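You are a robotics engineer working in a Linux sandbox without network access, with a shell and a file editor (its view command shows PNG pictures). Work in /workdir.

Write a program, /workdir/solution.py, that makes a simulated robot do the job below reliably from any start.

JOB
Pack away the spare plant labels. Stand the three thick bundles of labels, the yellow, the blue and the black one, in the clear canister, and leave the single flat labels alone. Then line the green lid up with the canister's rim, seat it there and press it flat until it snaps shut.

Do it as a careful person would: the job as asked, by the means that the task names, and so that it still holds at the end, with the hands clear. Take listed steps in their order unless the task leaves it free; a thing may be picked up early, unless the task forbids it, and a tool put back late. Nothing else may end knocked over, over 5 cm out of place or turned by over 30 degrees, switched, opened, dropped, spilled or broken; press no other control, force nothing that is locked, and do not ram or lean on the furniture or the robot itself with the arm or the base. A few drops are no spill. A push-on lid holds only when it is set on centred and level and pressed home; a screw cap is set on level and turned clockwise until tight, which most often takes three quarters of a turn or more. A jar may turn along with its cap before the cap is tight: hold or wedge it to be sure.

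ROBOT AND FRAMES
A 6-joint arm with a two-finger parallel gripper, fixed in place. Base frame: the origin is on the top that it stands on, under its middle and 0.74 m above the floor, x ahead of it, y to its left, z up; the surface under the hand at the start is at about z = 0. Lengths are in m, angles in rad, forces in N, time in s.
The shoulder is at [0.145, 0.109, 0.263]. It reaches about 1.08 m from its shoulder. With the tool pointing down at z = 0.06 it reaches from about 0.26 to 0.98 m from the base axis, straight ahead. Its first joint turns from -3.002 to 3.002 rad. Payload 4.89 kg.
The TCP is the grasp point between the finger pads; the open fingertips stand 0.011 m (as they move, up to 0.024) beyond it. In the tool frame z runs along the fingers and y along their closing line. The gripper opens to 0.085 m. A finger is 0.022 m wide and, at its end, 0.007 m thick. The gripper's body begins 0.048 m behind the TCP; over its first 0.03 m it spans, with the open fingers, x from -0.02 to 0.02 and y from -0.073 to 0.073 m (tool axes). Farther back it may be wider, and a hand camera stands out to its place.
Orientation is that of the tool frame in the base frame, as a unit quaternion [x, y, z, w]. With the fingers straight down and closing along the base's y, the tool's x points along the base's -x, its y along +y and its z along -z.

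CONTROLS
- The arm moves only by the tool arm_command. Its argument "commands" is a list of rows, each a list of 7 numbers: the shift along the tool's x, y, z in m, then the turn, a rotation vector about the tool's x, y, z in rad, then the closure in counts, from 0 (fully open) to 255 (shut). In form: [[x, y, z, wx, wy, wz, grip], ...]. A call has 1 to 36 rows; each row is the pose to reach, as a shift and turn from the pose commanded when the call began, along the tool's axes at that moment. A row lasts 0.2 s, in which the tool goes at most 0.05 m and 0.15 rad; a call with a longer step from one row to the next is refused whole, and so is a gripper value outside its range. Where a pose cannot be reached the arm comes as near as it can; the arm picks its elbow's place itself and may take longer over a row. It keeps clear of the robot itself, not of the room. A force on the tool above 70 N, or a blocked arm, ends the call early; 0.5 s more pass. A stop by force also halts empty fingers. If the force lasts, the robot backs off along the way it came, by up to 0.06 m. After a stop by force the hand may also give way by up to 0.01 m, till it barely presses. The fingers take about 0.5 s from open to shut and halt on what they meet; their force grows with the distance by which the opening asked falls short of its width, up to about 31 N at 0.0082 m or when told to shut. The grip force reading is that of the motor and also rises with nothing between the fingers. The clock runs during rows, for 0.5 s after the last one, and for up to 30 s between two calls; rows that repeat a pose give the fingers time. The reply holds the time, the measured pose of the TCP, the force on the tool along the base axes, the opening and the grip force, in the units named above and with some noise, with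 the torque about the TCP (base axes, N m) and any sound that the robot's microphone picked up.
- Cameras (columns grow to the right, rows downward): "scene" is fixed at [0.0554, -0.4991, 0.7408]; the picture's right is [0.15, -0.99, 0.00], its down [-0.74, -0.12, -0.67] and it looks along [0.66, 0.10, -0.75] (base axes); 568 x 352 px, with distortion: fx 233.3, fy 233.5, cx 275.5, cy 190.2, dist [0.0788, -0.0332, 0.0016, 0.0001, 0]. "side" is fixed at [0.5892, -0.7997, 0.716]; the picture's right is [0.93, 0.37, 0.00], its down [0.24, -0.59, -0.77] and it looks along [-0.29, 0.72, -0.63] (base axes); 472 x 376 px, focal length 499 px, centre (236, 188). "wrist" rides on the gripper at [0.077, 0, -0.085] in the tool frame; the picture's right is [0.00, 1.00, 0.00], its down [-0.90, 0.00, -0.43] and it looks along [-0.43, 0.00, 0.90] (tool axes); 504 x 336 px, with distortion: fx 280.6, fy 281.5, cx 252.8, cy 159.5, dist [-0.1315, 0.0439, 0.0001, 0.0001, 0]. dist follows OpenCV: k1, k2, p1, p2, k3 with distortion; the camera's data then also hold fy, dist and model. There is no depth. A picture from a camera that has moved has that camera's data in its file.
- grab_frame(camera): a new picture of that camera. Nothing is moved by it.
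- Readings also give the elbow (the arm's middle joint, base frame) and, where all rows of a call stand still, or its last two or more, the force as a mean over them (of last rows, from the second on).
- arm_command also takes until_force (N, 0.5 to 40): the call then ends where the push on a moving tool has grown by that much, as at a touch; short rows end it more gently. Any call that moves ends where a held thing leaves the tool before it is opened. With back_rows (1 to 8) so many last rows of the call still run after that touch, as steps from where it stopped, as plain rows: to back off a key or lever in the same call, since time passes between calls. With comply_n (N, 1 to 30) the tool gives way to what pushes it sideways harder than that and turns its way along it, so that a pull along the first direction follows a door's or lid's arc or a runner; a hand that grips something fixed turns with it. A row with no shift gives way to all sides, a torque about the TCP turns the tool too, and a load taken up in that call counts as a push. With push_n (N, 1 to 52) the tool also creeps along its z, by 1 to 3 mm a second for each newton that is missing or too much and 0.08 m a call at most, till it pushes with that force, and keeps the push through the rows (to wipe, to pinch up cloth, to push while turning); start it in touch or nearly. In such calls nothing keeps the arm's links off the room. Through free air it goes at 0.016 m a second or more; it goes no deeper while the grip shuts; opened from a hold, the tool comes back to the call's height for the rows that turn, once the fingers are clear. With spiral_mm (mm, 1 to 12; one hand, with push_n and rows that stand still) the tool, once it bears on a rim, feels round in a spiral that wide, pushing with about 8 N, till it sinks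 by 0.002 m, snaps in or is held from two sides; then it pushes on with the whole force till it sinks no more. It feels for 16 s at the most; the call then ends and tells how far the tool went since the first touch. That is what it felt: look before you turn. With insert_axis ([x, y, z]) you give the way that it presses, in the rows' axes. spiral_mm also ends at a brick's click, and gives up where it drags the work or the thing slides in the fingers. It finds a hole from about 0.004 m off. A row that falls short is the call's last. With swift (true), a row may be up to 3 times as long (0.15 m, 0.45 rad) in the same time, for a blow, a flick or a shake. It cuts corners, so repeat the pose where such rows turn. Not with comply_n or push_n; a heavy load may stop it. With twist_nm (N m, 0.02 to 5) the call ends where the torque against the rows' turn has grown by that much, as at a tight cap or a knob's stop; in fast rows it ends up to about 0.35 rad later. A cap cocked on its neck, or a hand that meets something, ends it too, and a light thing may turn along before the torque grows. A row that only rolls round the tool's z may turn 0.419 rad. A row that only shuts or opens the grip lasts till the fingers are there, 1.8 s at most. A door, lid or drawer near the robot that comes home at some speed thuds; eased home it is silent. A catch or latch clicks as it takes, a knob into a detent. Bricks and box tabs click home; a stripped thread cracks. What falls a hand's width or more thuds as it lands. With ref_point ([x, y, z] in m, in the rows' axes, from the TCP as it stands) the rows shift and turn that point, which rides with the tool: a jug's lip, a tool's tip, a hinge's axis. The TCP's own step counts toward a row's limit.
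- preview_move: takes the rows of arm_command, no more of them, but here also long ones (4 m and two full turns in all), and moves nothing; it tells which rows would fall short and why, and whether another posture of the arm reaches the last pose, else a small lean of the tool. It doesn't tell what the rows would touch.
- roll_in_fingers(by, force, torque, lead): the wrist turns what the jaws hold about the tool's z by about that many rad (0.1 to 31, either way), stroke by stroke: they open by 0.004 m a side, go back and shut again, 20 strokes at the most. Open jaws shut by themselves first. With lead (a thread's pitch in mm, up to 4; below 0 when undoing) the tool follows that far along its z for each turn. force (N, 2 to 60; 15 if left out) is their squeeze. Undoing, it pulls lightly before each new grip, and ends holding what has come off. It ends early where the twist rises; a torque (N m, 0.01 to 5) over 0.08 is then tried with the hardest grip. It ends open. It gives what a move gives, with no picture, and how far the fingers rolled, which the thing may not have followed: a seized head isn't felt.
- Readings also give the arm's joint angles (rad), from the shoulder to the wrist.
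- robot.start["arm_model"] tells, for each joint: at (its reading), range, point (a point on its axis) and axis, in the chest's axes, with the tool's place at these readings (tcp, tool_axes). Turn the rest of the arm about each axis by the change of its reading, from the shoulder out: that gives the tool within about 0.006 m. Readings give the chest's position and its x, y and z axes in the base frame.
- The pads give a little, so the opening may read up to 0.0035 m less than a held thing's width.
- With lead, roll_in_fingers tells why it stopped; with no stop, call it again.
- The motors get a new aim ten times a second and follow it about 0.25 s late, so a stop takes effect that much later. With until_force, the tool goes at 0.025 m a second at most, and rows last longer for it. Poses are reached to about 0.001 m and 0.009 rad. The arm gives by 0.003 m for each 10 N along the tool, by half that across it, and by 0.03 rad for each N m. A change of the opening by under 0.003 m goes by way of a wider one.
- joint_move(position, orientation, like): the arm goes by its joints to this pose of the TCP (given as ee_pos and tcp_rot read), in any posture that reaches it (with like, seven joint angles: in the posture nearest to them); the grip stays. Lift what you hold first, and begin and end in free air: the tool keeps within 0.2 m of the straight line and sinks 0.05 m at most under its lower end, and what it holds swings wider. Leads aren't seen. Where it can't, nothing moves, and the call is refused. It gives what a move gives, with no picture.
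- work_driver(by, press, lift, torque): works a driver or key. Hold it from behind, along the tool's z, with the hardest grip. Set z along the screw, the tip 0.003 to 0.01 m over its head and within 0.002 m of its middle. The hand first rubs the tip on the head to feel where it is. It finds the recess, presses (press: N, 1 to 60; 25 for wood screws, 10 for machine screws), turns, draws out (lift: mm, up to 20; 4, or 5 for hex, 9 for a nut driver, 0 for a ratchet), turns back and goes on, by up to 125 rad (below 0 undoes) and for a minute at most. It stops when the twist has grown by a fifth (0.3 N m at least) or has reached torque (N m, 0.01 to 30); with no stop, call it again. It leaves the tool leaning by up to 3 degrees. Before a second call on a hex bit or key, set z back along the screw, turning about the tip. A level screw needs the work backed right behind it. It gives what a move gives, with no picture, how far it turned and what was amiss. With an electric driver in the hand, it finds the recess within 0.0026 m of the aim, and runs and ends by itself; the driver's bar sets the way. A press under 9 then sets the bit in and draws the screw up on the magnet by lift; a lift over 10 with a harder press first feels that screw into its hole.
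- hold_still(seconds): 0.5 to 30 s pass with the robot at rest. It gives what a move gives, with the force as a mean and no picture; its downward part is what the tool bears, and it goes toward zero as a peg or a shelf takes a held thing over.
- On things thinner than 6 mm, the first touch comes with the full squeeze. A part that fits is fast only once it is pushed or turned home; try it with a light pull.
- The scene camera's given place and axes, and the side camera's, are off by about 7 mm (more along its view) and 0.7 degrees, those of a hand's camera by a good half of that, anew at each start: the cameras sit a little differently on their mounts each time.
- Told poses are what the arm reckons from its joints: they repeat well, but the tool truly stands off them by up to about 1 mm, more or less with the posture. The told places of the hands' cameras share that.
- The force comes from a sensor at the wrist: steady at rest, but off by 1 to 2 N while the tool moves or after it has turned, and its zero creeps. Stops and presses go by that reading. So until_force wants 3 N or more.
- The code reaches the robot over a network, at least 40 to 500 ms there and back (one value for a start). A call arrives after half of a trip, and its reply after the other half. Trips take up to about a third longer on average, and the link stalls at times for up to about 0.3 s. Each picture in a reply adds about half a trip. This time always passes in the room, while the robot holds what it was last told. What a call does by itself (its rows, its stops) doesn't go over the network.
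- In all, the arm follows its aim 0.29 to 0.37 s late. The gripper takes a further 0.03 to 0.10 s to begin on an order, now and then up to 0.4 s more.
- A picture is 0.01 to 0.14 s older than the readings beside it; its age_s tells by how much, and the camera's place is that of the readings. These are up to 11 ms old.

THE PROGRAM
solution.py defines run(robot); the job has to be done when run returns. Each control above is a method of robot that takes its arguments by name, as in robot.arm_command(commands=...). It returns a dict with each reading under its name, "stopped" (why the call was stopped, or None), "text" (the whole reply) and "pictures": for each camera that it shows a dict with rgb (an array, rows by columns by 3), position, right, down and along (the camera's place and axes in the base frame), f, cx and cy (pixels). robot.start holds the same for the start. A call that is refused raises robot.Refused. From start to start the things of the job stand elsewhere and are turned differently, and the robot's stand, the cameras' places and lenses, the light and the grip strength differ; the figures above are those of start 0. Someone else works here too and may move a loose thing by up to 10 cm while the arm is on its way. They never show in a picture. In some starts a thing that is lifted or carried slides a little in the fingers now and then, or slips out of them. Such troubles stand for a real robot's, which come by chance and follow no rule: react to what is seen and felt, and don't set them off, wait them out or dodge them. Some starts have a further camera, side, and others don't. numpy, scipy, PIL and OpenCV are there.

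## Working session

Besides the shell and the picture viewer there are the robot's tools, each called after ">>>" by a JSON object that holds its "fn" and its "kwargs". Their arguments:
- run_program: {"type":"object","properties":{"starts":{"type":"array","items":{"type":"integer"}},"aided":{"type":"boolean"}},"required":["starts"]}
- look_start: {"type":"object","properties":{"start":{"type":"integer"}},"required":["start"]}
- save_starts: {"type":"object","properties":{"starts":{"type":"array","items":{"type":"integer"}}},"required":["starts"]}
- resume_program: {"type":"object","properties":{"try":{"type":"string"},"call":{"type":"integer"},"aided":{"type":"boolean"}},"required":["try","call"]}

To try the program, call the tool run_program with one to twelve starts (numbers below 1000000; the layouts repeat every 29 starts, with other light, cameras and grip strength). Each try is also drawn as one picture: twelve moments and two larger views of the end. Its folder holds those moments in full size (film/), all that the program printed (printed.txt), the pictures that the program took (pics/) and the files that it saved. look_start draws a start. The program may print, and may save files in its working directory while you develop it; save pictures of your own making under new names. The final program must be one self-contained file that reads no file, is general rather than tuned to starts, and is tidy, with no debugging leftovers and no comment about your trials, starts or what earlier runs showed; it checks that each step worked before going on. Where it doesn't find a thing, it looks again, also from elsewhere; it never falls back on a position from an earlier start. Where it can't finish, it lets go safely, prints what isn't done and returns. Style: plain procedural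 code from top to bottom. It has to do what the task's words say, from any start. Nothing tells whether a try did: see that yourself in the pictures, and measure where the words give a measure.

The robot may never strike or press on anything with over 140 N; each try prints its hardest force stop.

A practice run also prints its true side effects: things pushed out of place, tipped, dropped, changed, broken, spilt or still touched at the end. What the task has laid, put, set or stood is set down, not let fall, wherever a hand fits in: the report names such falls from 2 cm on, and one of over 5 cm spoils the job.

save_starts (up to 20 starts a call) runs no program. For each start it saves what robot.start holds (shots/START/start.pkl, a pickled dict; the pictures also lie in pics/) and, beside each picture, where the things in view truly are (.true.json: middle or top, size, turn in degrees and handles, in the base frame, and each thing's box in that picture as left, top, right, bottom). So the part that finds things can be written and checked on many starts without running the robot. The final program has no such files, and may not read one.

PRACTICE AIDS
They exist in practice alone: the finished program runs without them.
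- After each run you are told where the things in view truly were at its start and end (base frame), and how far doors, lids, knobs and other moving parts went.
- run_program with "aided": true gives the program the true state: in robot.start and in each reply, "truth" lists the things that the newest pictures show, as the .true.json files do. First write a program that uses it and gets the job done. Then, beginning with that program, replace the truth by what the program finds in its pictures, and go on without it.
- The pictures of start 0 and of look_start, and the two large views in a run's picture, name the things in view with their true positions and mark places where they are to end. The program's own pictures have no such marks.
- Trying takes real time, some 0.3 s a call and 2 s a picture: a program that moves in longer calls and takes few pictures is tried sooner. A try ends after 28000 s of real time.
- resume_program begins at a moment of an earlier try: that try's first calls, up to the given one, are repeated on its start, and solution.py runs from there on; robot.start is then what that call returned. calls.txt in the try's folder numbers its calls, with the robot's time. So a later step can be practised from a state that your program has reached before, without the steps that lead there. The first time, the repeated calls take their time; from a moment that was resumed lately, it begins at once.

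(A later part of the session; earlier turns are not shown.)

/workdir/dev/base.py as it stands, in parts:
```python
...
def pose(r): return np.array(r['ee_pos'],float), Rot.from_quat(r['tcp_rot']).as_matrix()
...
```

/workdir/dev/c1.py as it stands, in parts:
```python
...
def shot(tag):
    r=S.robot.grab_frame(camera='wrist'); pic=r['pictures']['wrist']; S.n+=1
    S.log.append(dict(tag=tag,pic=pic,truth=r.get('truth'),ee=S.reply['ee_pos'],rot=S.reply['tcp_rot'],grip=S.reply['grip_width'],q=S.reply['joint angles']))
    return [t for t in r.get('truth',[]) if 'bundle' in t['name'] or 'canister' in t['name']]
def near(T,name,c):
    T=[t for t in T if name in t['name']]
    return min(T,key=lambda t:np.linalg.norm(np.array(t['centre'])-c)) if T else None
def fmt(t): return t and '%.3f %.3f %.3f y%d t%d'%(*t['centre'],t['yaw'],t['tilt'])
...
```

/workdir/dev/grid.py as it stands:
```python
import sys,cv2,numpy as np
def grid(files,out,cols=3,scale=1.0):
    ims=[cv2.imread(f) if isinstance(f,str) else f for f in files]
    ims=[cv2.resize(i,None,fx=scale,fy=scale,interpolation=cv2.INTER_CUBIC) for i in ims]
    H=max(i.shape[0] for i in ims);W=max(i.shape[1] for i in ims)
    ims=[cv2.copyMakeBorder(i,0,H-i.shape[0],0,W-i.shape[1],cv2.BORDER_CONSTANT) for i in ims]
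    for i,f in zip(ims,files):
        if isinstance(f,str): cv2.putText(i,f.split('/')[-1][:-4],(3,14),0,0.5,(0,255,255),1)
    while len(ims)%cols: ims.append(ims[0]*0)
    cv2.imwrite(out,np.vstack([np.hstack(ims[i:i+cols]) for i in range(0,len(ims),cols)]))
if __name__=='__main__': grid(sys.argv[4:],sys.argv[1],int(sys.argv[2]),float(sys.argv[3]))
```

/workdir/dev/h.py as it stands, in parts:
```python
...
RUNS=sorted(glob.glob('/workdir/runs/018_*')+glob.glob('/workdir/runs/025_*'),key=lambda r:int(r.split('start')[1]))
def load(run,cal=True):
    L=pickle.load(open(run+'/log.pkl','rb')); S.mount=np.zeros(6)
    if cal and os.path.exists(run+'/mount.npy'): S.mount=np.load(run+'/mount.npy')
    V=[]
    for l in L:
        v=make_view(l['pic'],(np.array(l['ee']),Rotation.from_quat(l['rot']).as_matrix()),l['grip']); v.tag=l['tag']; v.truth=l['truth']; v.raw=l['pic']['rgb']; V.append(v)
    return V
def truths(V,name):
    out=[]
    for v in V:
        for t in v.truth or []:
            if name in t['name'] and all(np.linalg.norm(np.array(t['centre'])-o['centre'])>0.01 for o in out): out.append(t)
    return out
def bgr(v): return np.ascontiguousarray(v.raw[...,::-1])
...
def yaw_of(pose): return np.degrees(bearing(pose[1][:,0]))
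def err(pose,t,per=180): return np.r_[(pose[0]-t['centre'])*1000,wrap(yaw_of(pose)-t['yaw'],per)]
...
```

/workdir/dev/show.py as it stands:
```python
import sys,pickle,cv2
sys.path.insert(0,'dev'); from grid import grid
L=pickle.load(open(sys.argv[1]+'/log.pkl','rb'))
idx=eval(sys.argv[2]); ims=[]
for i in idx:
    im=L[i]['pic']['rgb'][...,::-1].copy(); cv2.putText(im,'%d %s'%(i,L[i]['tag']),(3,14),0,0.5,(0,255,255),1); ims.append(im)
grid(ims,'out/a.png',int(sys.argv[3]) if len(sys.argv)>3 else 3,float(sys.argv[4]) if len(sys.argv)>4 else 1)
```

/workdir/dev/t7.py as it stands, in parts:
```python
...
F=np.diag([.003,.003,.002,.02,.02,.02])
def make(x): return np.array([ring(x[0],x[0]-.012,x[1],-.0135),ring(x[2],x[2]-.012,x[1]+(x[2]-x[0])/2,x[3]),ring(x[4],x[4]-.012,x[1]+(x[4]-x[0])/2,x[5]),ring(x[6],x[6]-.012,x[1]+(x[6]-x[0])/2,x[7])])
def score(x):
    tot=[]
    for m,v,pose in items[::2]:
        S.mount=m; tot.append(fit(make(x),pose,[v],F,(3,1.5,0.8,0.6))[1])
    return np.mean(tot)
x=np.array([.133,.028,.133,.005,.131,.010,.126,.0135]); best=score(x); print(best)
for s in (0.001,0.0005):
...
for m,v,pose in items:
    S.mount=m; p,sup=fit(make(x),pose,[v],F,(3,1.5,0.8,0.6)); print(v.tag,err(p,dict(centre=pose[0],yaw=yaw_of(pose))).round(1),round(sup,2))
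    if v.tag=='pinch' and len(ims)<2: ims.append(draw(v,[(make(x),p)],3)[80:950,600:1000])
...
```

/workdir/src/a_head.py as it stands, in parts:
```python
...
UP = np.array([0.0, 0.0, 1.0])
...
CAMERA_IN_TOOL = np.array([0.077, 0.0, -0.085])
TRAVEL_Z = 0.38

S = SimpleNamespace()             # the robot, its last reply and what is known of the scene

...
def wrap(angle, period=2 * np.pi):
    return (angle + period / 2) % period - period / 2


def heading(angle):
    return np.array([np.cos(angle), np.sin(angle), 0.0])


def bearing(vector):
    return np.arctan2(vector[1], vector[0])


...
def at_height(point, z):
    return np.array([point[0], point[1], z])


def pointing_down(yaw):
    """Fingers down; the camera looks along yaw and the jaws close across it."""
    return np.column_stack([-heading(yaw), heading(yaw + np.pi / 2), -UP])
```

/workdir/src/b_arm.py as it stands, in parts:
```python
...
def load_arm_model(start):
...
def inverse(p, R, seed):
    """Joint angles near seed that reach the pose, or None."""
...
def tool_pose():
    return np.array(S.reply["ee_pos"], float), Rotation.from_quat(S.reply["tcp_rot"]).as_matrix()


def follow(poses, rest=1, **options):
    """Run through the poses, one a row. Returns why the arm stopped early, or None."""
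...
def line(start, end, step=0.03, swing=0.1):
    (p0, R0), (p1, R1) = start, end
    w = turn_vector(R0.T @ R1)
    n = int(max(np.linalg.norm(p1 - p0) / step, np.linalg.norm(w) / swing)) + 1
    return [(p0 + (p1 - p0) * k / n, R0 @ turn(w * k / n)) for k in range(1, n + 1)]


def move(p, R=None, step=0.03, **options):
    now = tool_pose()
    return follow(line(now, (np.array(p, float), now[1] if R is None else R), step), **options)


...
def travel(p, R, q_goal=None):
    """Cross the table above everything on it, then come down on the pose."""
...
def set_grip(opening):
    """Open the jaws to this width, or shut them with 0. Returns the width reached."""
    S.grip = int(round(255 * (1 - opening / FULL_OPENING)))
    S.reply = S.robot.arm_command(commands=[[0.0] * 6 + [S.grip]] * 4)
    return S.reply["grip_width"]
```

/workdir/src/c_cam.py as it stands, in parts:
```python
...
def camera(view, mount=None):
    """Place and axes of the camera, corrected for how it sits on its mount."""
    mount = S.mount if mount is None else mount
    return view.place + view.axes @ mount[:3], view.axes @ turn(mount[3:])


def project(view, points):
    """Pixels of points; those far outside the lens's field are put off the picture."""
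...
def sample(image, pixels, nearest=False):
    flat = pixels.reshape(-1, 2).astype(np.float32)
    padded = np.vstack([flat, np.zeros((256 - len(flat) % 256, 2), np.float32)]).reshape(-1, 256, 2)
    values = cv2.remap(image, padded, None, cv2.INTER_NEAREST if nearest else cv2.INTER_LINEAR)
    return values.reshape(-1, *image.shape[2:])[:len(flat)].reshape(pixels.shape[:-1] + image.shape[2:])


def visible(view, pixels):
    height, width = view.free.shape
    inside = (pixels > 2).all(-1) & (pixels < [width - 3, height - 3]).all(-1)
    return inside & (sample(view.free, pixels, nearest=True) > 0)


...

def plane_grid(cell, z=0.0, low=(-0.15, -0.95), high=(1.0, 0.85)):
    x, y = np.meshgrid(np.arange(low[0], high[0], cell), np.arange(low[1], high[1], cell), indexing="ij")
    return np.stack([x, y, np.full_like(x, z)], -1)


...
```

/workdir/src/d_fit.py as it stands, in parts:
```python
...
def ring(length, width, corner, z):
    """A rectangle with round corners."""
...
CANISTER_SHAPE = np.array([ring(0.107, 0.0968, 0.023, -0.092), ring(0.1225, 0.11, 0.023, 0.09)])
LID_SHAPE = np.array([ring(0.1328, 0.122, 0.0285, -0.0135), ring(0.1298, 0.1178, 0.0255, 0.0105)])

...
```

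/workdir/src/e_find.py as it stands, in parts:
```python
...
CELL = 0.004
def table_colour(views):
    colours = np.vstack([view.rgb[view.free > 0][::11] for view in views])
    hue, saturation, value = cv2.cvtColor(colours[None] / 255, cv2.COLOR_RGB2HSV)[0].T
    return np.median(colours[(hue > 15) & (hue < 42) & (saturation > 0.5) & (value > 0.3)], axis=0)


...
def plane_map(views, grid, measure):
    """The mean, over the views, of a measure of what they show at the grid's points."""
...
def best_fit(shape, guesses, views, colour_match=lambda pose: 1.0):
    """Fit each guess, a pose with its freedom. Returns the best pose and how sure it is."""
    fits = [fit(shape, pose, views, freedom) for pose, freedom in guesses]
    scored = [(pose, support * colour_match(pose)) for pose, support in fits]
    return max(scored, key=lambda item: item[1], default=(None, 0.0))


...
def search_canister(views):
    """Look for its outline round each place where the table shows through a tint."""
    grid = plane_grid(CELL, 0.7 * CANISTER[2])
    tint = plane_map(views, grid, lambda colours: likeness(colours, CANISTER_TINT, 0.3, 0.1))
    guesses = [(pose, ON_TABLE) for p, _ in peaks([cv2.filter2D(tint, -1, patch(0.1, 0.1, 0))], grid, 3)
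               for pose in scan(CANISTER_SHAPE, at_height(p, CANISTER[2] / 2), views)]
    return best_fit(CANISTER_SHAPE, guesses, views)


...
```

View /workdir/out/a.png

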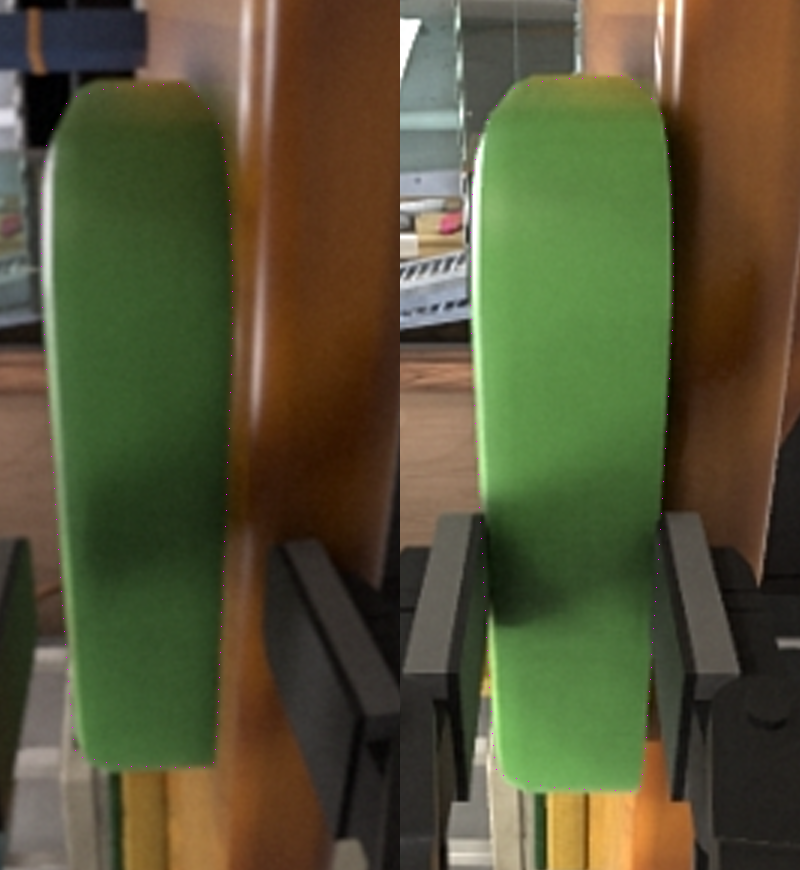

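```bash
cd /workdir; python3 - <<'E'
s=open('dev/t7.py').read()
s=s.replace("def make(x): return np.array([ring(x[0],x[0]-.012,x[1],-.0135),ring(x[2],x[2]-.012,x[1]+(x[2]-x[0])/2,x[3]),ring(x[4],x[4]-.012,x[1]+(x[4]-x[0])/2,x[5]),ring(x[6],x[6]-.012,x[1]+(x[6]-x[0])/2,x[7])])","def make(x): return np.array([ring(x[1],x[1]-x[7],x[2],-.0135),ring(x[3],x[3]-x[7],x[2]+(x[3]-x[1])/2,x[4]),ring(x[5],x[5]-x[7],x[2]+(x[5]-x[1])/2,x[6])])")
s=s.replace("tot.append(fit(make(x),pose,[v],F,","tot.append(fit(make(x),pose,[v],F if v.tag=='pinch' else ON_TABLE,")
s=s.replace("x=np.array([.133,.028,.133,.005,.131,.010,.126,.0135])","x=np.array([0,.133,.0285,.132,.009,.127,.0132,.012])")
s=s.replace("print(v.tag,err(p,dict(centre=pose[0],yaw=yaw_of(pose))).round(1),round(sup,2))","E.setdefault(v.tag,[]).append([*err(p,dict(centre=pose[0],yaw=yaw_of(pose))),sup])").replace("ims=[]","ims=[];E={}")
s+="for k in E: print(k,np.mean(E[k],0).round(2),np.std(E[k],0).round(2))\n"
open('dev/t7.py','w').write(s)
E
timeout 570 python3 dev/t7.py
```

```text
28
0.6059742602237829
[0.     0.131  0.0285 0.13   0.009  0.128  0.0132 0.013 ] 0.7781979551494318
[0.     0.133  0.0285 0.13   0.009  0.128  0.0132 0.013 ] 0.7959801516772399
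[0.     0.1325 0.028  0.13   0.009  0.128  0.0132 0.0135] 0.8010333055955378
[0.     0.132  0.028  0.13   0.009  0.128  0.0132 0.0135] 0.8013078621342882
pushed [-0.23 -1.76  0.81 -0.03  0.86] [0.82 0.98 0.79 0.16 0.06]
pinch [ 0.25  1.17 -0.77 -0.86  0.73] [0.99 1.07 0.82 0.44 0.05]
```

```bash
cd /workdir; ls shots/3 shots/3/pics; python3 - <<'E'
import json,glob,pickle,numpy as np
for s in range(29):
    T={}
    for f in glob.glob(f'shots/{s}/**/*.true.json',recursive=True):
        j=json.load(open(f)); 
        for t in (j if isinstance(j,list) else j.get('things',[])): T.setdefault(t['name'],t)
    if s==3: print(T.keys(), T.get('label canister'))
E
cat dev/list2.py | head -40
```

```text
shots/3:
pics
start.pkl

shots/3/pics:
000_scene.json
000_scene.png
000_scene.true.json
000_side.json
000_side.png
000_side.true.json
000_wrist.json
000_wrist.png
000_wrist.true.json
dict_keys(['bundle of plant labels', 'label canister', 'canister lid']) {'name': 'label canister', 'centre': [0.408, -0.472, 0.092], 'size': [0.124, 0.112, 0.184], 'yaw': -46.0, 'tilt': 0, 'foot_top_z': [0.0, 0.184]}
import pickle,json,glob,numpy as np
for s in range(29):
    st=pickle.load(open(f'shots/{s}/start.pkl','rb'))
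    seen={}
    for f in glob.glob(f'shots/{s}/pics/*.true.json'):
        T=json.load(open(f))
        T=T if isinstance(T,list) else T.get('things',T)
        for t in T:
            c=t.get('centre') or t.get('middle') or t.get('top')
            if any(k in t['name'] for k in ('bundle','canister','blocker')) or t['name']=='plant mister': seen[(t['name'],tuple(c))]=t
    def pol(c): return '%d/%.2f'%(np.degrees(np.arctan2(c[1],c[0])),np.hypot(*c[:2]))
    ab={'bundle of plant labels':'B','label canister':'C','canister lid':'L','plant mister':'M'}
    print(s,'ee',pol(st['ee_pos']),st['ee_pos'][2],'|',' '.join(ab.get(k[0],'X')+pol(k[1])+('y%d'%seen[k]['yaw'] if k[0] in('label canister','canister lid') else '') for k in sorted(seen)),'| cam',' '.join(pol(p['position']) for n,p in st['pictures'].items() if n!='wrist'))
```

```bash
cd /workdir; python3 - <<'E'
s=open('/workdir/src/d_fit.py').read()
a=s.index('LID_SHAPE ='); b=s.index('\n',a)
s=s[:a]+"LID_SHAPE = np.array([ring(0.1328, 0.1208, 0.0285, -0.0135), ring(0.129, 0.1165, 0.0265, 0.0125)])"+s[b:]
open('/workdir/src/d_fit.py','w').write(s)
E
cat > dev/t8.py <<'E'
exec(open('/workdir/dev/h.py').read())
import json
def level(h,side=1): return np.column_stack([side*np.cross(-UP,heading(h)),-side*UP,heading(h)])
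def sideways(p,R):
    z=R[:,2]; base=bearing(p-0.25*z)-0.2
    return inverse(p,R,[base,1.0,1.2,0.63,wrap(bearing(z)-base-np.pi/2),-R[2,1]*np.pi/2])
for s in range(29):
    st=pickle.load(open(f'shots/{s}/start.pkl','rb')); load_arm_model(st); T={}
    for f in glob.glob(f'shots/{s}/pics/*.true.json'):
        j=json.load(open(f))
        for t in (j if isinstance(j,list) else j['things']): T.setdefault(t['name'],t)
    C=T['label canister']; c=np.array(C['centre']); out='%2d '%s
    if 'canister lid' in T:
        L=T['canister lid']; n=heading(wrap(np.radians(L['yaw'])+np.pi/2-1,np.pi)+1); l=np.array(L['centre']); face=l+(0.058+0.0605)*n
        ok=[]
        for a in range(-30,75,5):
            h=bearing(-n)+np.radians(a); R=level(h,-1)
            if all(sideways(face-heading(h)*(0.012+b)+z*UP,R) is not None for b,z in ((0,0),(0.04,0),(0,0.1))): ok.append(a)
        out+='D%.2f pinch %s'%(l@n+0.0855,ok)
    out+=' C%d/%.2f'%(np.degrees(bearing(c)),np.hypot(*c[:2]))
    for k in (1,3):
        h0=np.radians(C['yaw'])+k*np.pi/2; r=[]
        for a in (0,20,30,40,55):
            h=h0+np.radians(a); p=at_height(c-0.08*heading(h0),0.18)
            qs=[sideways(p-heading(h)*(0.012+b)+z*UP,level(h,-1)) for b,z in ((0,0),(0.05,0),(0,0.15),(-0.02,0))]
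            r.append('%4d'%np.degrees(qs[0][4]) if all(q is not None for q in qs) else '   -')
            if a==0: w=p-0.27*heading(h)
        out+=' | w%.2f'%np.hypot(*w[:2])+''.join(r)
    print(out)
print(S.arm.limits)
E
python3 dev/t8.py
```

```text
 0  C-50/0.57 | w0.41-146-112 -91   -   - | w0.85   -   -   -   -   -
 1 D0.28 pinch [-30, -25, -20, -15, -10, -5, 0, 5, 10, 15, 20, 25, 30, 35, 70] C-26/0.59 | w0.80  61   -   -   -   - | w0.54   --149-135-118 -88
 2  C-58/0.63 | w0.90   -   -   -   -   - | w0.49-150-120-103 -84 -56
 3 D0.48 pinch [20, 25, 30, 35, 40, 45] C-49/0.62 | w0.73  46  60   -   -   - | w0.70   -   --160-148-127
 4 D0.43 pinch [15, 20, 25, 30, 35, 40, 45] C-13/0.52 | w0.62 159   -   -   --140 | w0.63  50  63  69  76  85
 5 D0.48 pinch [20, 25, 30, 35, 40, 45] C-48/0.57 | w0.23   -   0   9  17  28 | w0.92   -   -   -   - 146
 6  C-32/0.76 | w1.06   -   -   -   -   - | w0.53  -8  11  20  28  40
 7 D0.28 pinch [-30, -25, -20, -15, -10, -5, 0, 5, 10, 15, 20, 25, 30, 35, 70] C-27/0.47 | w0.81 111 124 132 139 150 | w0.16   -  36  39  43  49
 8  C-45/0.46 | w0.69  70  82  89  95 105 | w0.43   --149-132   -   -
 9  C-63/0.56 | w0.91   -   -   -   - 142 | w0.21   -  -6   3  12  23
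10  C-65/0.63 | w0.30 -75 -38 -23 -11   4 | w0.98   -   -   -   -   -
11 D0.48 pinch [20, 25, 30, 35, 40, 45] C-53/0.61 | w0.96   -   -   -   -   - | w0.27 -31  -5   4  13  25
12  C-22/0.66 | w0.46-141-109 -90 -71 -44 | w0.95   -   -   -   -   -
13 D0.38 pinch [-15, -10, -5, 0, 5, 10, 15, 20, 25, 30, 35, 40] C-55/0.50 | w0.85   - 120 127 134 146 | w0.15   -  18  24  29  37
14 D0.38 pinch [-15, -10, -5, 0, 5, 10, 15, 20, 25, 30, 35, 40] C-55/0.66 | w0.35 -20   2  11  19  31 | w1.00   -   -   -   - 158
15  C-44/0.63 | w0.96   -   -   -   -   - | w0.32 -96 -54 -36 -21  -3
16  C-59/0.61 | w0.26 -41 -12  -1   8  20 | w0.96   -   -   -   -   -
17 D0.48 pinch [20, 25, 30, 35, 40, 45] C-45/0.60 | w0.30 -97   - -34 -19  -1 | w0.94   -   -   -   -   -
18  C-46/0.60 | w0.87   -   -   -   -   - | w0.45-150-119-100 -80 -49
19  C-63/0.61 | w0.88   - 149 158   -   - | w0.46  15  31  38  45  56
20  C-59/0.63 | w0.73  44  58   -   -   - | w0.72   -   --161-149-129
21  C-51/0.51 | w0.19   -   -   -  15  24 | w0.85   -   -   - 122 133
22 D0.48 pinch [20, 25, 30, 35, 40, 45] C-50/0.61 | w0.96   -   -   -   -   - | w0.26 -48 -16  -4   5  18
23  C17/0.62 | w0.29 -28  -2   7  15  27 | w0.96   -   -   -   - 148
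24 D0.48 pinch [20, 25, 30, 35, 40, 45] C-45/0.43 | w0.13   -   -   -   -  46 | w0.77  95 108 115 122 132
25  C-56/0.65 | w0.34 -22   0   9  18  30 | w0.99   -   -   -   -   -
26 D0.48 pinch [20, 25, 30, 35, 40, 45] C-58/0.55 | w0.76 146 163   -   --161 | w0.53  34  48  55  61  71
27 D0.43 pinch [5, 10, 15, 20, 25, 30, 35, 40] C-54/0.63 | w0.85 144 161   -   -   - | w0.56  24  40  47  54  64
28 D0.48 pinch [20, 25, 30, 35, 40, 45] C-60/0.54 | w0.89   -   -   -   - 136 | w0.21   -   -  -3   6  18
[[-2.96706  2.96706]
 [-1.65806  1.95477]
 [ 0.03491  2.86234]
 [-1.15192  4.76475]
 [-2.96706  2.96706]
 [-3.05433  3.05433]]
```

```bash
cd /workdir; python3 - <<'E'
s=open('dev/t8.py').read()
a=s.index("    if 'canister lid' in T:")
s=s[:a]+'''    out+=' C%3d/%.2f'%(np.degrees(bearing(c)),np.hypot(*c[:2]))
    for k in (1,3,0,2):
        h=np.radians(C['yaw'])+k*np.pi/2; p=at_height(c-(0.079 if k%2 else 0.085)*heading(h),0.178)
        qs=[sideways(p-heading(h)*(0.019+b)+z*UP,level(h,-1)) for b,z in ((0,0),(0.02,0),(0.02,0.1),(-0.02,0))]
        w=p-0.274*heading(h)
        out+=' | w%.2f '%np.hypot(*w[:2])+('%4d e%3d'%(np.degrees(qs[0][4]),np.degrees(qs[1][2])) if all(q is not None for q in qs) else '         ')
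    print(out)
print(S.arm.points.round(3),S.arm.zero)
'''
open('dev/t8.py','w').write(s)
E
python3 dev/t8.py
```

```text
 0  C-50/0.57 | w0.41 -146 e133 | w0.86           | w0.86           | w0.40   19 e124
 1  C-26/0.59 | w0.81   61 e 41 | w0.54           | w0.31    1 e145 | w0.93          
 2  C-58/0.63 | w0.90           | w0.49 -151 e119 | w0.42    7 e120 | w0.94          
 3  C-49/0.62 | w0.73   46 e 57 | w0.70           | w0.27  -38 e154 | w0.98          
 4  C-13/0.52 | w0.63  158 e 93 | w0.63   51 e 89 | w0.88           | w0.16          
 5  C-48/0.57 | w0.23  -22 e160 | w0.93           | w0.65           | w0.71   51 e 64
 6  C-32/0.76 | w1.06           | w0.53   -7 e108 | w1.02           | w0.61 -153 e 99
 7  C-27/0.47 | w0.81  110 e 45 | w0.16           | w0.66   63 e 80 | w0.51          
 8  C-45/0.46 | w0.69   70 e 69 | w0.43           | w0.22   35 e153 | w0.79  118 e 51
 9  C-63/0.56 | w0.91           | w0.20           | w0.65   47 e 74 | w0.67  162 e 83
10  C-65/0.63 | w0.30  -74 e149 | w0.98           | w0.79  156 e 52 | w0.66   36 e 71
11  C-53/0.61 | w0.96           | w0.27  -30 e152 | w0.75   49 e 52 | w0.67          
12  C-22/0.66 | w0.46 -142 e125 | w0.95           | w0.94           | w0.50   12 e113
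13  C-55/0.50 | w0.85           | w0.15           | w0.64   55 e 79 | w0.59  165 e101
14  C-55/0.66 | w0.35  -18 e135 | w1.00           | w0.63           | w0.85          
15  C-44/0.63 | w0.97           | w0.32  -96 e149 | w0.61   31 e 88 | w0.82  148 e 43
16  C-59/0.61 | w0.26  -40 e153 | w0.96           | w0.70           | w0.72   46 e 58
17  C-45/0.60 | w0.30  -97 e151 | w0.94           | w0.80  146 e 49 | w0.58   32 e 93
18  C-46/0.60 | w0.88           | w0.45 -151 e125 | w0.41   12 e124 | w0.90          
19  C-63/0.61 | w0.88           | w0.46   15 e113 | w0.91           | w0.41 -139 e131
20  C-59/0.63 | w0.73   44 e 55 | w0.72           | w0.27  -45 e151 | w0.99          
21  C-51/0.51 | w0.18           | w0.85           | w0.69  150 e 80 | w0.54   45 e 98
22  C-50/0.61 | w0.96           | w0.26  -47 e156 | w0.70   44 e 66 | w0.72  163 e 74
23  C 17/0.62 | w0.29  -26 e155 | w0.96           | w0.64           | w0.79   50 e 56
24  C-45/0.43 | w0.13           | w0.77   95 e 52 | w0.63  147 e 93 | w0.48   53 e109
25  C-56/0.65 | w0.33  -21 e138 | w1.00           | w0.65           | w0.84          
26  C-58/0.55 | w0.76  146 e 61 | w0.53   35 e100 | w0.89           | w0.26  -96 e158
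27  C-54/0.63 | w0.85  143 e 26 | w0.56   25 e 95 | w0.96           | w0.35 -112 e142
28  C-60/0.54 | w0.89           | w0.21           | w0.60   43 e 86 | w0.70  155 e 76
[[ 0.06   0.     0.263]
 [ 0.127  0.121  0.263]
 [-0.048  0.068  0.668]
 [ 0.294 -0.122  0.674]
 [ 0.356 -0.011  0.674]
 [ 0.443 -0.06   0.573]] [-0.50702 -0.30613  1.86384  1.55631  1.57097 -0.50684]
```

```bash
cd /workdir; python3 - <<'E'
import pickle,glob
T={}
for r in glob.glob('runs/*/log.pkl'):
    for l in pickle.load(open(r,'rb')):
        for t in l['truth'] or []: T.setdefault((t['name'],tuple(t['size'])),t['foot_top_z'])
for k in sorted(T): print(k,T[k])
E
cat > dev/e19.py <<'E'
def level_hand(h,side=-1): return np.column_stack([side*np.cross(-UP,heading(h)),-side*UP,heading(h)])
def work():
    lid=None
    for az in (0.0,0.4,0.8):
        R=pointing_down(az); travel(0.5*heading(az)+0.45*UP,R); lid=near(shot('find'),'lid',0) or lid
    c=np.array(lid['centre']); n=heading(wrap(np.radians(lid['yaw'])+np.pi/2-1,np.pi)+1); h=bearing(-n); print(fmt(lid),n)
    edge=c+0.0855*n
    set_grip(0.07)
    for rot,inset,force in ((90,0.0855,8),(-45,0.0855,5),(0,0.04,8),(0,0.03,8),(0,0.022,8),(0,0.016,8)):
        rot=np.radians(rot); R0=pointing_down(h-rot); R1=pointing_down(h)
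        travel(at_height(c,0.06),R0) if rot else move(at_height(c,0.06),R0)
        s=move(at_height(c,0.03),R0,step=0.004,until_force=5); z=S.reply['ee_pos'][2]
        follow([tool_pose()]*2,push_n=force); p=tool_pose()[0]
        goal=at_height(edge-inset*n,p[2])
        s=follow(line((p,R0),(p,R1),0.01,0.1)+line((p,R1),(goal,R1),0.008),push_n=force); f=S.reply['wrist_force']; z2=S.reply['ee_pos'][2]
        move(at_height(tool_pose()[0],0.18)); lid=near(shot('pushed'),'lid',0); c=np.array(lid['centre']); print(z,z2,f,s,fmt(lid),'inset %.4f'%((edge-c)@n))
E
cat src/a_head.py src/b_arm.py dev/c1.py dev/e19.py > solution.py
```

```text
Traceback (most recent call last):
  File "<stdin>", line 5, in <module>
KeyError: 'size'
```

>>> {"fn": "run_program", "kwargs": {"starts": [7,41], "aided": true}}

```text
start 7: the program ran to its end; ended at 82 s after 49 calls; force stops 0; side effects: none; picture: runs/031_start7/film.png
truly, at the start (base frame, m): bundle of plant labels middle [0.598, 0.162, 0.069], turned -124.0 degrees; label canister middle [0.415, -0.216, 0.092], turned 78.0 degrees; bundle of plant labels middle [0.312, -0.234, 0.069], turned 94.0 degrees; bundle of plant labels middle [0.257, -0.182, 0.069], turned -34.0 degrees; plant label middle [0.458, -0.016, 0.001], turned -177.0 degrees; plant label middle [0.462, -0.049, 0.001], turned 178.0 degrees; plant label middle [0.466, -0.082, 0.001], turned -175.0 degrees; canister lid middle [0.45, 0.19, 0.014], turned 180.0 degrees; plant label middle [0.47, -0.115, 0.001], turned 178.0 degrees
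truly, at the end (base frame, m): bundle of plant labels middle [0.598, 0.162, 0.069], turned -124.0 degrees; label canister middle [0.415, -0.216, 0.092], turned 78.0 degrees; bundle of plant labels middle [0.312, -0.234, 0.069], turned 94.0 degrees; bundle of plant labels middle [0.257, -0.182, 0.069], turned -34.0 degrees; canister lid middle [0.45, 0.258, 0.014], turned 141.0 degrees; plant label middle [0.458, -0.016, 0.001], turned -177.0 degrees; plant label middle [0.462, -0.049, 0.001], turned 178.0 degrees; plant mister middle [0.8, 0.225, 0.112], turned -160.0 degrees; plant mister trigger middle [0.829, 0.235, 0.18], turned to -0.0 degrees (shut 0.0, open 20.0); plant label middle [0.466, -0.082, 0.001], turned -175.0 degrees; plant label middle [0.47, -0.115, 0.001], turned 178.0 degrees; sponge middle [0.785, 0.06, 0.016]; wooden dibber middle [0.66, -0.067, 0.007], turned -96.0 degrees
truly, parts that move: plant mister trigger turns from 0 (shut) to 20 (open) degrees: -0 at the start, -0 to -0 on the way, -0 at the end
0.450 0.190 0.014 y180 t0 [6.123234e-17 1.000000e+00 0.000000e+00]
0.0433 0.0431 [-0.3, -0.3, 8.3] None 0.450 0.190 0.014 y-177 t0 inset 0.0855
0.0439 0.0435 [-3.3, -0.7, 8.0] None 0.451 0.190 0.014 y140 t0 inset 0.0855
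0.0435 0.0433 [-0.3, -3.4, 8.5] None 0.449 0.235 0.014 y140 t0 inset 0.0405
0.0436 0.0431 [0.2, -3.5, 8.9] None 0.449 0.246 0.014 y140 t0 inset 0.0295
0.0436 0.0434 [0.1, -2.9, 8.2] None 0.449 0.253 0.014 y141 t0 inset 0.0225
0.0438 0.0435 [0.2, -3.5, 9.0] None 0.450 0.258 0.014 y141 t0 inset 0.0175

start 41: the program ran to its end; ended at 86 s after 49 calls; force stops 0; side effects: none; picture: runs/031_start41/film.png
truly, at the start (base frame, m): bundle of plant labels middle [0.613, -0.141, 0.069], turned 144.0 degrees; label canister middle [0.609, -0.252, 0.092], turned -154.0 degrees; bundle of plant labels middle [0.3, -0.176, 0.069], turned 154.0 degrees; bundle of plant labels middle [0.348, -0.093, 0.069], turned -41.0 degrees; plant mister trigger middle [0.829, 0.235, 0.18], turned to -0.0 degrees (shut 0.0, open 20.0)
truly, at the end (base frame, m): bundle of plant labels middle [0.613, -0.141, 0.069], turned 144.0 degrees; label canister middle [0.609, -0.252, 0.092], turned -154.0 degrees; bundle of plant labels middle [0.3, -0.176, 0.069], turned 154.0 degrees; bundle of plant labels middle [0.348, -0.093, 0.069], turned -41.0 degrees; canister lid middle [0.449, 0.259, 0.014], turned 140.0 degrees; plant label middle [0.458, -0.016, 0.001], turned -177.0 degrees; plant label middle [0.462, -0.049, 0.001], turned 178.0 degrees; plant label middle [0.466, -0.082, 0.001], turned -175.0 degrees; plant mister middle [0.8, 0.225, 0.112], turned -160.0 degrees; plant label middle [0.47, -0.115, 0.001], turned 178.0 degrees; sponge middle [0.785, 0.06, 0.016]; wooden dibber middle [0.66, -0.067, 0.007], turned -96.0 degrees; plant mister trigger middle [0.829, 0.235, 0.18], turned to -0.0 degrees (shut 0.0, open 20.0)
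truly, parts that move: plant mister trigger turns from 0 (shut) to 20 (open) degrees: -0 at the start, -0 to -0 on the way, -0 at the end
0.450 0.190 0.014 y180 t0 [6.123234e-17 1.000000e+00 0.000000e+00]
0.043 0.0426 [-0.3, -0.5, 8.3] None 0.450 0.191 0.014 y-177 t0 inset 0.0845
0.0431 0.0429 [-0.7, 0.7, 2.4] None 0.450 0.191 0.014 y139 t0 inset 0.0845
0.043 0.0426 [-0.1, -3.8, 7.8] None 0.449 0.235 0.014 y139 t0 inset 0.0405
0.0429 0.0426 [-0.1, -3.5, 8.2] None 0.449 0.244 0.014 y139 t0 inset 0.0315
0.043 0.0426 [0.1, -3.1, 7.1] None 0.450 0.255 0.014 y139 t0 inset 0.0205
0.0429 0.0427 [0.7, -1.4, 7.9] None 0.449 0.259 0.014 y140 t0 inset 0.0165
```

```bash
cd /workdir; python3 dev/show.py runs/031_start7 "[1,3,4,8]" 4 0.7; sed -n 8,22p runs/031_start7/calls.txt | cut -c1-200; python3 - <<'E'
import pickle,glob
T={}
for r in glob.glob('runs/*/log.pkl'):
    for l in pickle.load(open(r,'rb')):
        for t in l['truth'] or []: T.setdefault((t['name'],tuple(t.get('size',()))),t.get('foot_top_z'))
for k in sorted(T): print(k,T[k])
E
```

```text
8 9.2 s arm_command
9 9.3 s grab_frame
10 11.1 s arm_command
11 16.2 s arm_command
12 19.4 s arm_command
13 21.3 s arm_command
14 22.6 s arm_command
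15 23.6 s arm_command
16 25.6 s arm_command
17 25.7 s grab_frame
18 28.2 s arm_command
19 36.0 s arm_command
20 39.1 s arm_command
21 41.0 s arm_command
22 42.3 s arm_command
('bundle of plant labels', (0.025, 0.031, 0.138)) [0.0, 0.138]
('canister lid', (0.133, 0.121, 0.027)) [0.0, 0.027]
('garden marker', (0.017, 0.017, 0.125)) [-0.002, 0.019]
('label canister', (0.124, 0.112, 0.184)) [0.0, 0.184]
('marker cap', (0.02, 0.018, 0.04)) [-0.002, 0.022]
('plant label', (0.1, 0.018, 0.002)) [0.0, 0.002]
('plant mister', (0.099, 0.052, 0.225)) [0.0, 0.225]
('plant mister trigger', ()) None
('seed packet', (0.088, 0.14, 0.002)) [0.0, 0.002]
('seed packet', (0.088, 0.14, 0.029)) [0.006, 0.035]
('seed packet flap', ()) None
('seed tray', (0.543, 0.274, 0.064)) [0.0, 0.064]
('soil block', (0.045, 0.045, 0.043)) [0.005, 0.048]
('soil blocker', (0.211, 0.054, 0.174)) [0.0, 0.174]
('soil blocker plunger', ()) None
('sponge', ()) None
('wooden dibber', (0.018, 0.018, 0.142)) [-0.007, 0.021]
```

View /workdir/out/a.png

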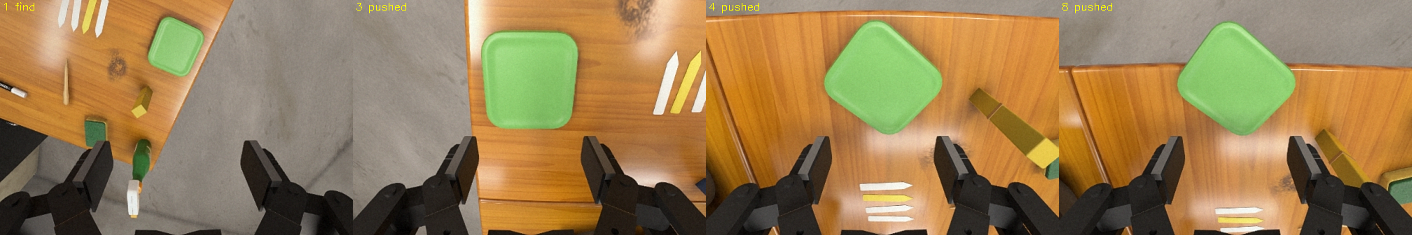

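```bash
cd /workdir; python3 - <<'E'
s=open('/workdir/src/e_find.py').read()
s=s.replace("    return best_fit(CANISTER_SHAPE, guesses, views)\n","    return best_fit(CANISTER_SHAPE, guesses, views)\n")
open('/workdir/src/e_find.py','w').write(s)
E
cat > src/f_room.py <<'E'
# ---------------------------------------------------------------- the table and the room on it

def surfaces(colours):
    """Which colours are those of wood, of the grey floor, and of dark or blue things that lie low."""
    red, green, blue = np.moveaxis(colours / S.wood * [1.0, 0.67, 0.32], -1, 0)
    warmth, hue = (red - blue) / (red + 0.02), (green - blue) / np.maximum(red - blue, 0.01)
    wood = (warmth > 0.25) & (hue > 0.25) & (hue < 0.7) & (red > 0.55)
    floor = (np.abs(warmth - 0.05) < 0.2) & (np.abs(green - red) < 0.12) & (red > 0.4) & (red < 1.0)
    low = (red < 0.6) & (green < 1.25 * np.maximum(red, blue) + 0.02)
    return wood, floor, low


def map_table(views):
    """Where there is bare wood, and how far the table reaches."""
    bare = plane_map(views, plane_grid(CELL), lambda colours: surfaces(colours)[0])
    S.bare = ndimage.binary_closing(bare > 0.4, iterations=2)
    pieces, _ = ndimage.label(ndimage.binary_opening(S.bare, iterations=3))
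    cells = np.argwhere(pieces == np.bincount(pieces[pieces > 0]).argmax())
    S.table = cv2.fillConvexPoly(np.zeros(bare.shape, np.uint8), cv2.convexHull(cells[:, ::-1].astype(np.int32)), 1)


def cells_of(points):
    """Where points lie in the table's maps, as columns and rows."""
    return (points[..., 1::-1] - np.array(GRID_LOW)[::-1]) / CELL


def hidden(points):
    """Which points may lie inside something: no view shows the table or the floor through them."""
    free = np.zeros(len(points), bool)
    for view in S.survey:
        pixels, place = project(view, points), camera(view)[0]
        wood, floor, low = surfaces(sample(view.rgb, pixels))
        behind = place + (points - place) * (place[2] / np.maximum(place[2] - points[:, 2:], 0.01))
        floor &= sample(S.table, cells_of(behind), nearest=True) == 0
        free |= visible(view, pixels) & (wood | floor | low & (points[:, 2] > 0.08))
    return ~free
E
python3 - <<'E'
s=open('/workdir/src/c_cam.py').read()
s=s.replace("def plane_grid(cell, z=0.0, low=(-0.15, -0.95), high=(1.0, 0.85)):","def plane_grid(cell, z=0.0, low=GRID_LOW, high=GRID_HIGH):")
open('/workdir/src/c_cam.py','w').write(s)
s=open('/workdir/src/a_head.py').read()
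s=s.replace("TRAVEL_Z = 0.38\n","TRAVEL_Z = 0.38\nGRID_LOW, GRID_HIGH = (-0.3, -1.0), (1.05, 0.9)\n")
open('/workdir/src/a_head.py','w').write(s)
E
cat > dev/t9.py <<'E'
exec(open('/workdir/dev/h.py').read())
ims=[]
for run in [RUNS[i] for i in (0,3,5,9,10,14)]:
    V=load(run); S.survey=V[:11]; S.wood=table_colour(S.survey); map_table(S.survey)
    im=np.dstack([S.table*60]*3).astype(np.uint8); im[S.bare]=(60,120,160); im2=im.copy()
    H=[hidden(plane_grid(CELL,z).reshape(-1,3)).reshape(S.bare.shape) for z in (0.03,0.1,0.15,0.2)]
    im2[H[0]]=(120,60,0); im2[H[1]]=(0,200,0); im2[H[2]]=(0,200,255); im2[H[3]]=(0,0,255)
    for nm in ('blocker','mister','label can'):
        for t in truths(V,nm):
            c=cells_of(np.array(t['centre'])); cv2.circle(im2,(int(c[0]),int(c[1])),4,(255,255,255),-1)
    cv2.circle(im2,tuple(cells_of(np.zeros(3)).astype(int)),5,(255,0,255),-1)
    ims+=[im2]
montage(ims,'out/a.png',3,1.05)
E
python3 dev/t9.py
```

```text
(no output)
```

View /workdir/out/a.png

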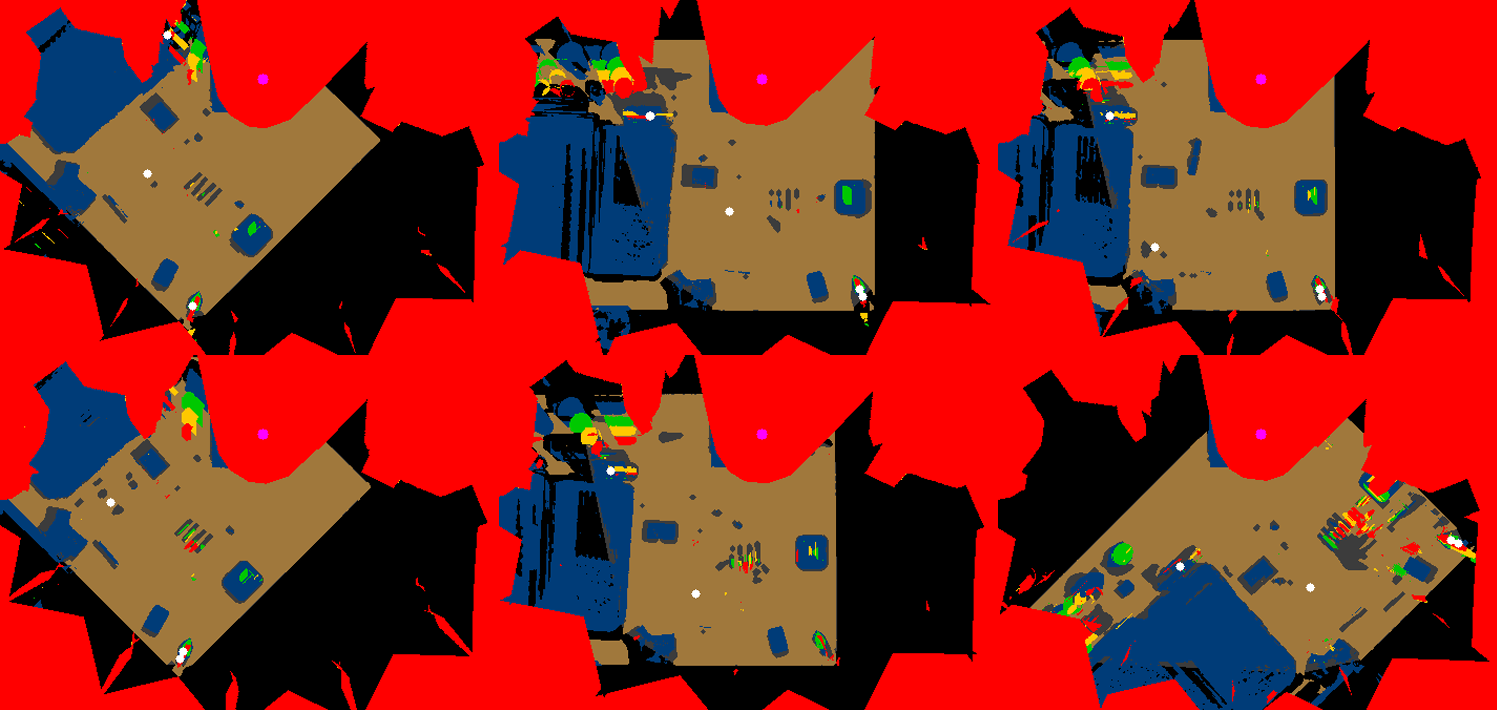

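```bash
cd /workdir; cat > src/f_room.py <<'E'
# ---------------------------------------------------------------- the table and the room on it

def surfaces(colours):
    """Which colours are those of wood, of the grey floor, and of dark or blue things that lie low."""
    red, green, blue = np.moveaxis(colours / S.wood * [1.0, 0.67, 0.32], -1, 0)
    warmth, hue = (red - blue) / (red + 0.02), (green - blue) / np.maximum(red - blue, 0.01)
    glare = (colours[..., 0] > 248) & (colours[..., 2] < 235)
    wood = (warmth > 0.25) & (hue > 0.25) & (hue < 0.7) & (red > 0.55) | glare
    floor = (np.abs(warmth - 0.05) < 0.2) & (np.abs(green - red) < 0.12) & (red > 0.4) & (red < 1.0)
    low = (red < 0.6) & (green < 1.25 * np.maximum(red, blue) + 0.02)
    return wood, floor, low


def cells_of(points):
    """Where points lie in the table's maps, as columns and rows."""
    return (points[..., 1::-1] - np.array(GRID_LOW)[::-1]) / CELL


def map_table(views):
    """Where there is bare wood, how far the table reaches, and how high the things on it stand."""
    bare = plane_map(views, plane_grid(CELL), lambda colours: surfaces(colours)[0])
    S.bare = bare > 0.4
    cells = np.argwhere(ndimage.binary_opening(bare > 0.55, iterations=5))[:, ::-1].astype(np.int32)
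    S.table = cv2.fillConvexPoly(np.zeros(bare.shape, np.uint8), cv2.convexHull(cells), 1)
    heights, solid = 0.0, True
    for z in np.arange(0.015, 0.26, 0.025):
        grid, seen, through = plane_grid(2 * CELL, z), 0, 0
        for view in views:
            pixels, place = project(view, grid), camera(view)[0]
            wood, floor, low = surfaces(sample(view.rgb, pixels))
            behind = place + (grid - place) * place[2] / (place[2] - z)
            floor &= sample(S.table, cells_of(behind), nearest=True) == 0
            shown = visible(view, pixels)
            seen, through = seen + shown, through + (shown & (wood | floor | low & (z > 0.07)))
        solid = ndimage.binary_dilation(solid & (seen > 0)) & (through < 0.3 * seen - 0.3)
        heights = np.maximum(heights, solid * (z + 0.015))
    S.heights = np.kron(heights, np.ones((2, 2))).astype(np.float32)
E
cat > dev/t9.py <<'E'
exec(open('/workdir/dev/h.py').read())
ims=[]
for run in [RUNS[i] for i in (0,3,5,9,10,14)]:
    V=load(run); S.survey=V[:11]; S.wood=table_colour(S.survey); t0=time.time(); map_table(S.survey); print(time.time()-t0)
    im2=np.dstack([S.table*60]*3).astype(np.uint8); im2[S.bare]=(60,120,160)
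    H=S.heights[:im2.shape[0],:im2.shape[1]]
    im2[H>0.02]=(120,60,0); im2[H>0.095]=(0,200,0); im2[H>0.15]=(0,200,255); im2[H>0.2]=(0,0,255)
    for nm in ('blocker','mister','label can'):
        for t in truths(V,nm):
            c=cells_of(np.array(t['centre'])); cv2.circle(im2,(int(c[0]),int(c[1])),2,(255,255,255),-1)
    cv2.circle(im2,tuple(cells_of(np.zeros(3)).astype(int)),5,(255,0,255),-1)
    ims+=[im2]
montage(ims,'out/a.png',3,1.05)
E
python3 dev/t9.py
```

```text
0.6171543598175049
0.5822217464447021
0.5701847076416016
0.588712215423584
0.5895464420318604
0.6110019683837891
```

View /workdir/out/a.png

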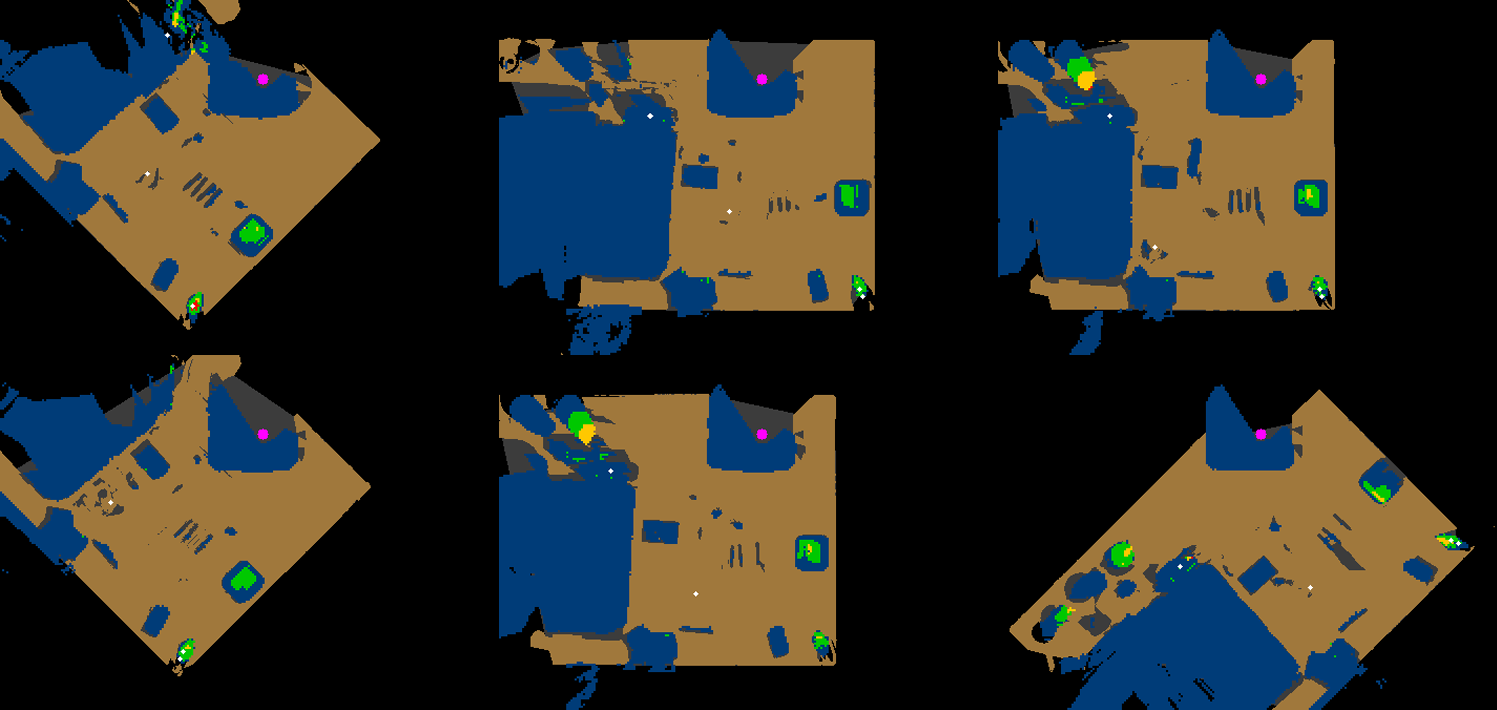

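```bash
cd /workdir; sed -i 's/    low = (red < 0.6) .*/    low = (green < 0.27) \& (red < 0.27) | (blue > 1.3 * red) \& (blue > green)/' src/f_room.py; python3 dev/t9.py >/dev/null; cp out/a.png out/b.png; python3 - <<'E'
exec(open('/workdir/dev/h.py').read())
ims=[]
for run in (RUNS[3],RUNS[5],RUNS[14]):
    V=load(run); t=truths(V,'blocker')[0]; n=0
    for v in V[:11]:
        px=project(v,np.array(t['centre'])[None])
        if visible(v,px)[0] and n<3:
            x,y=px[0].astype(int); im=cv2.copyMakeBorder(bgr(v),100,100,100,100,0); ims.append(im[y+20:y+180,x+20:x+180]); n+=1
b=cv2.imread('out/b.png'); r=np.hstack(ims); r=cv2.copyMakeBorder(r,0,0,0,b.shape[1]-r.shape[1],0); cv2.imwrite('out/a.png',np.vstack([b,r]))
E
```

```text
(no output)
```

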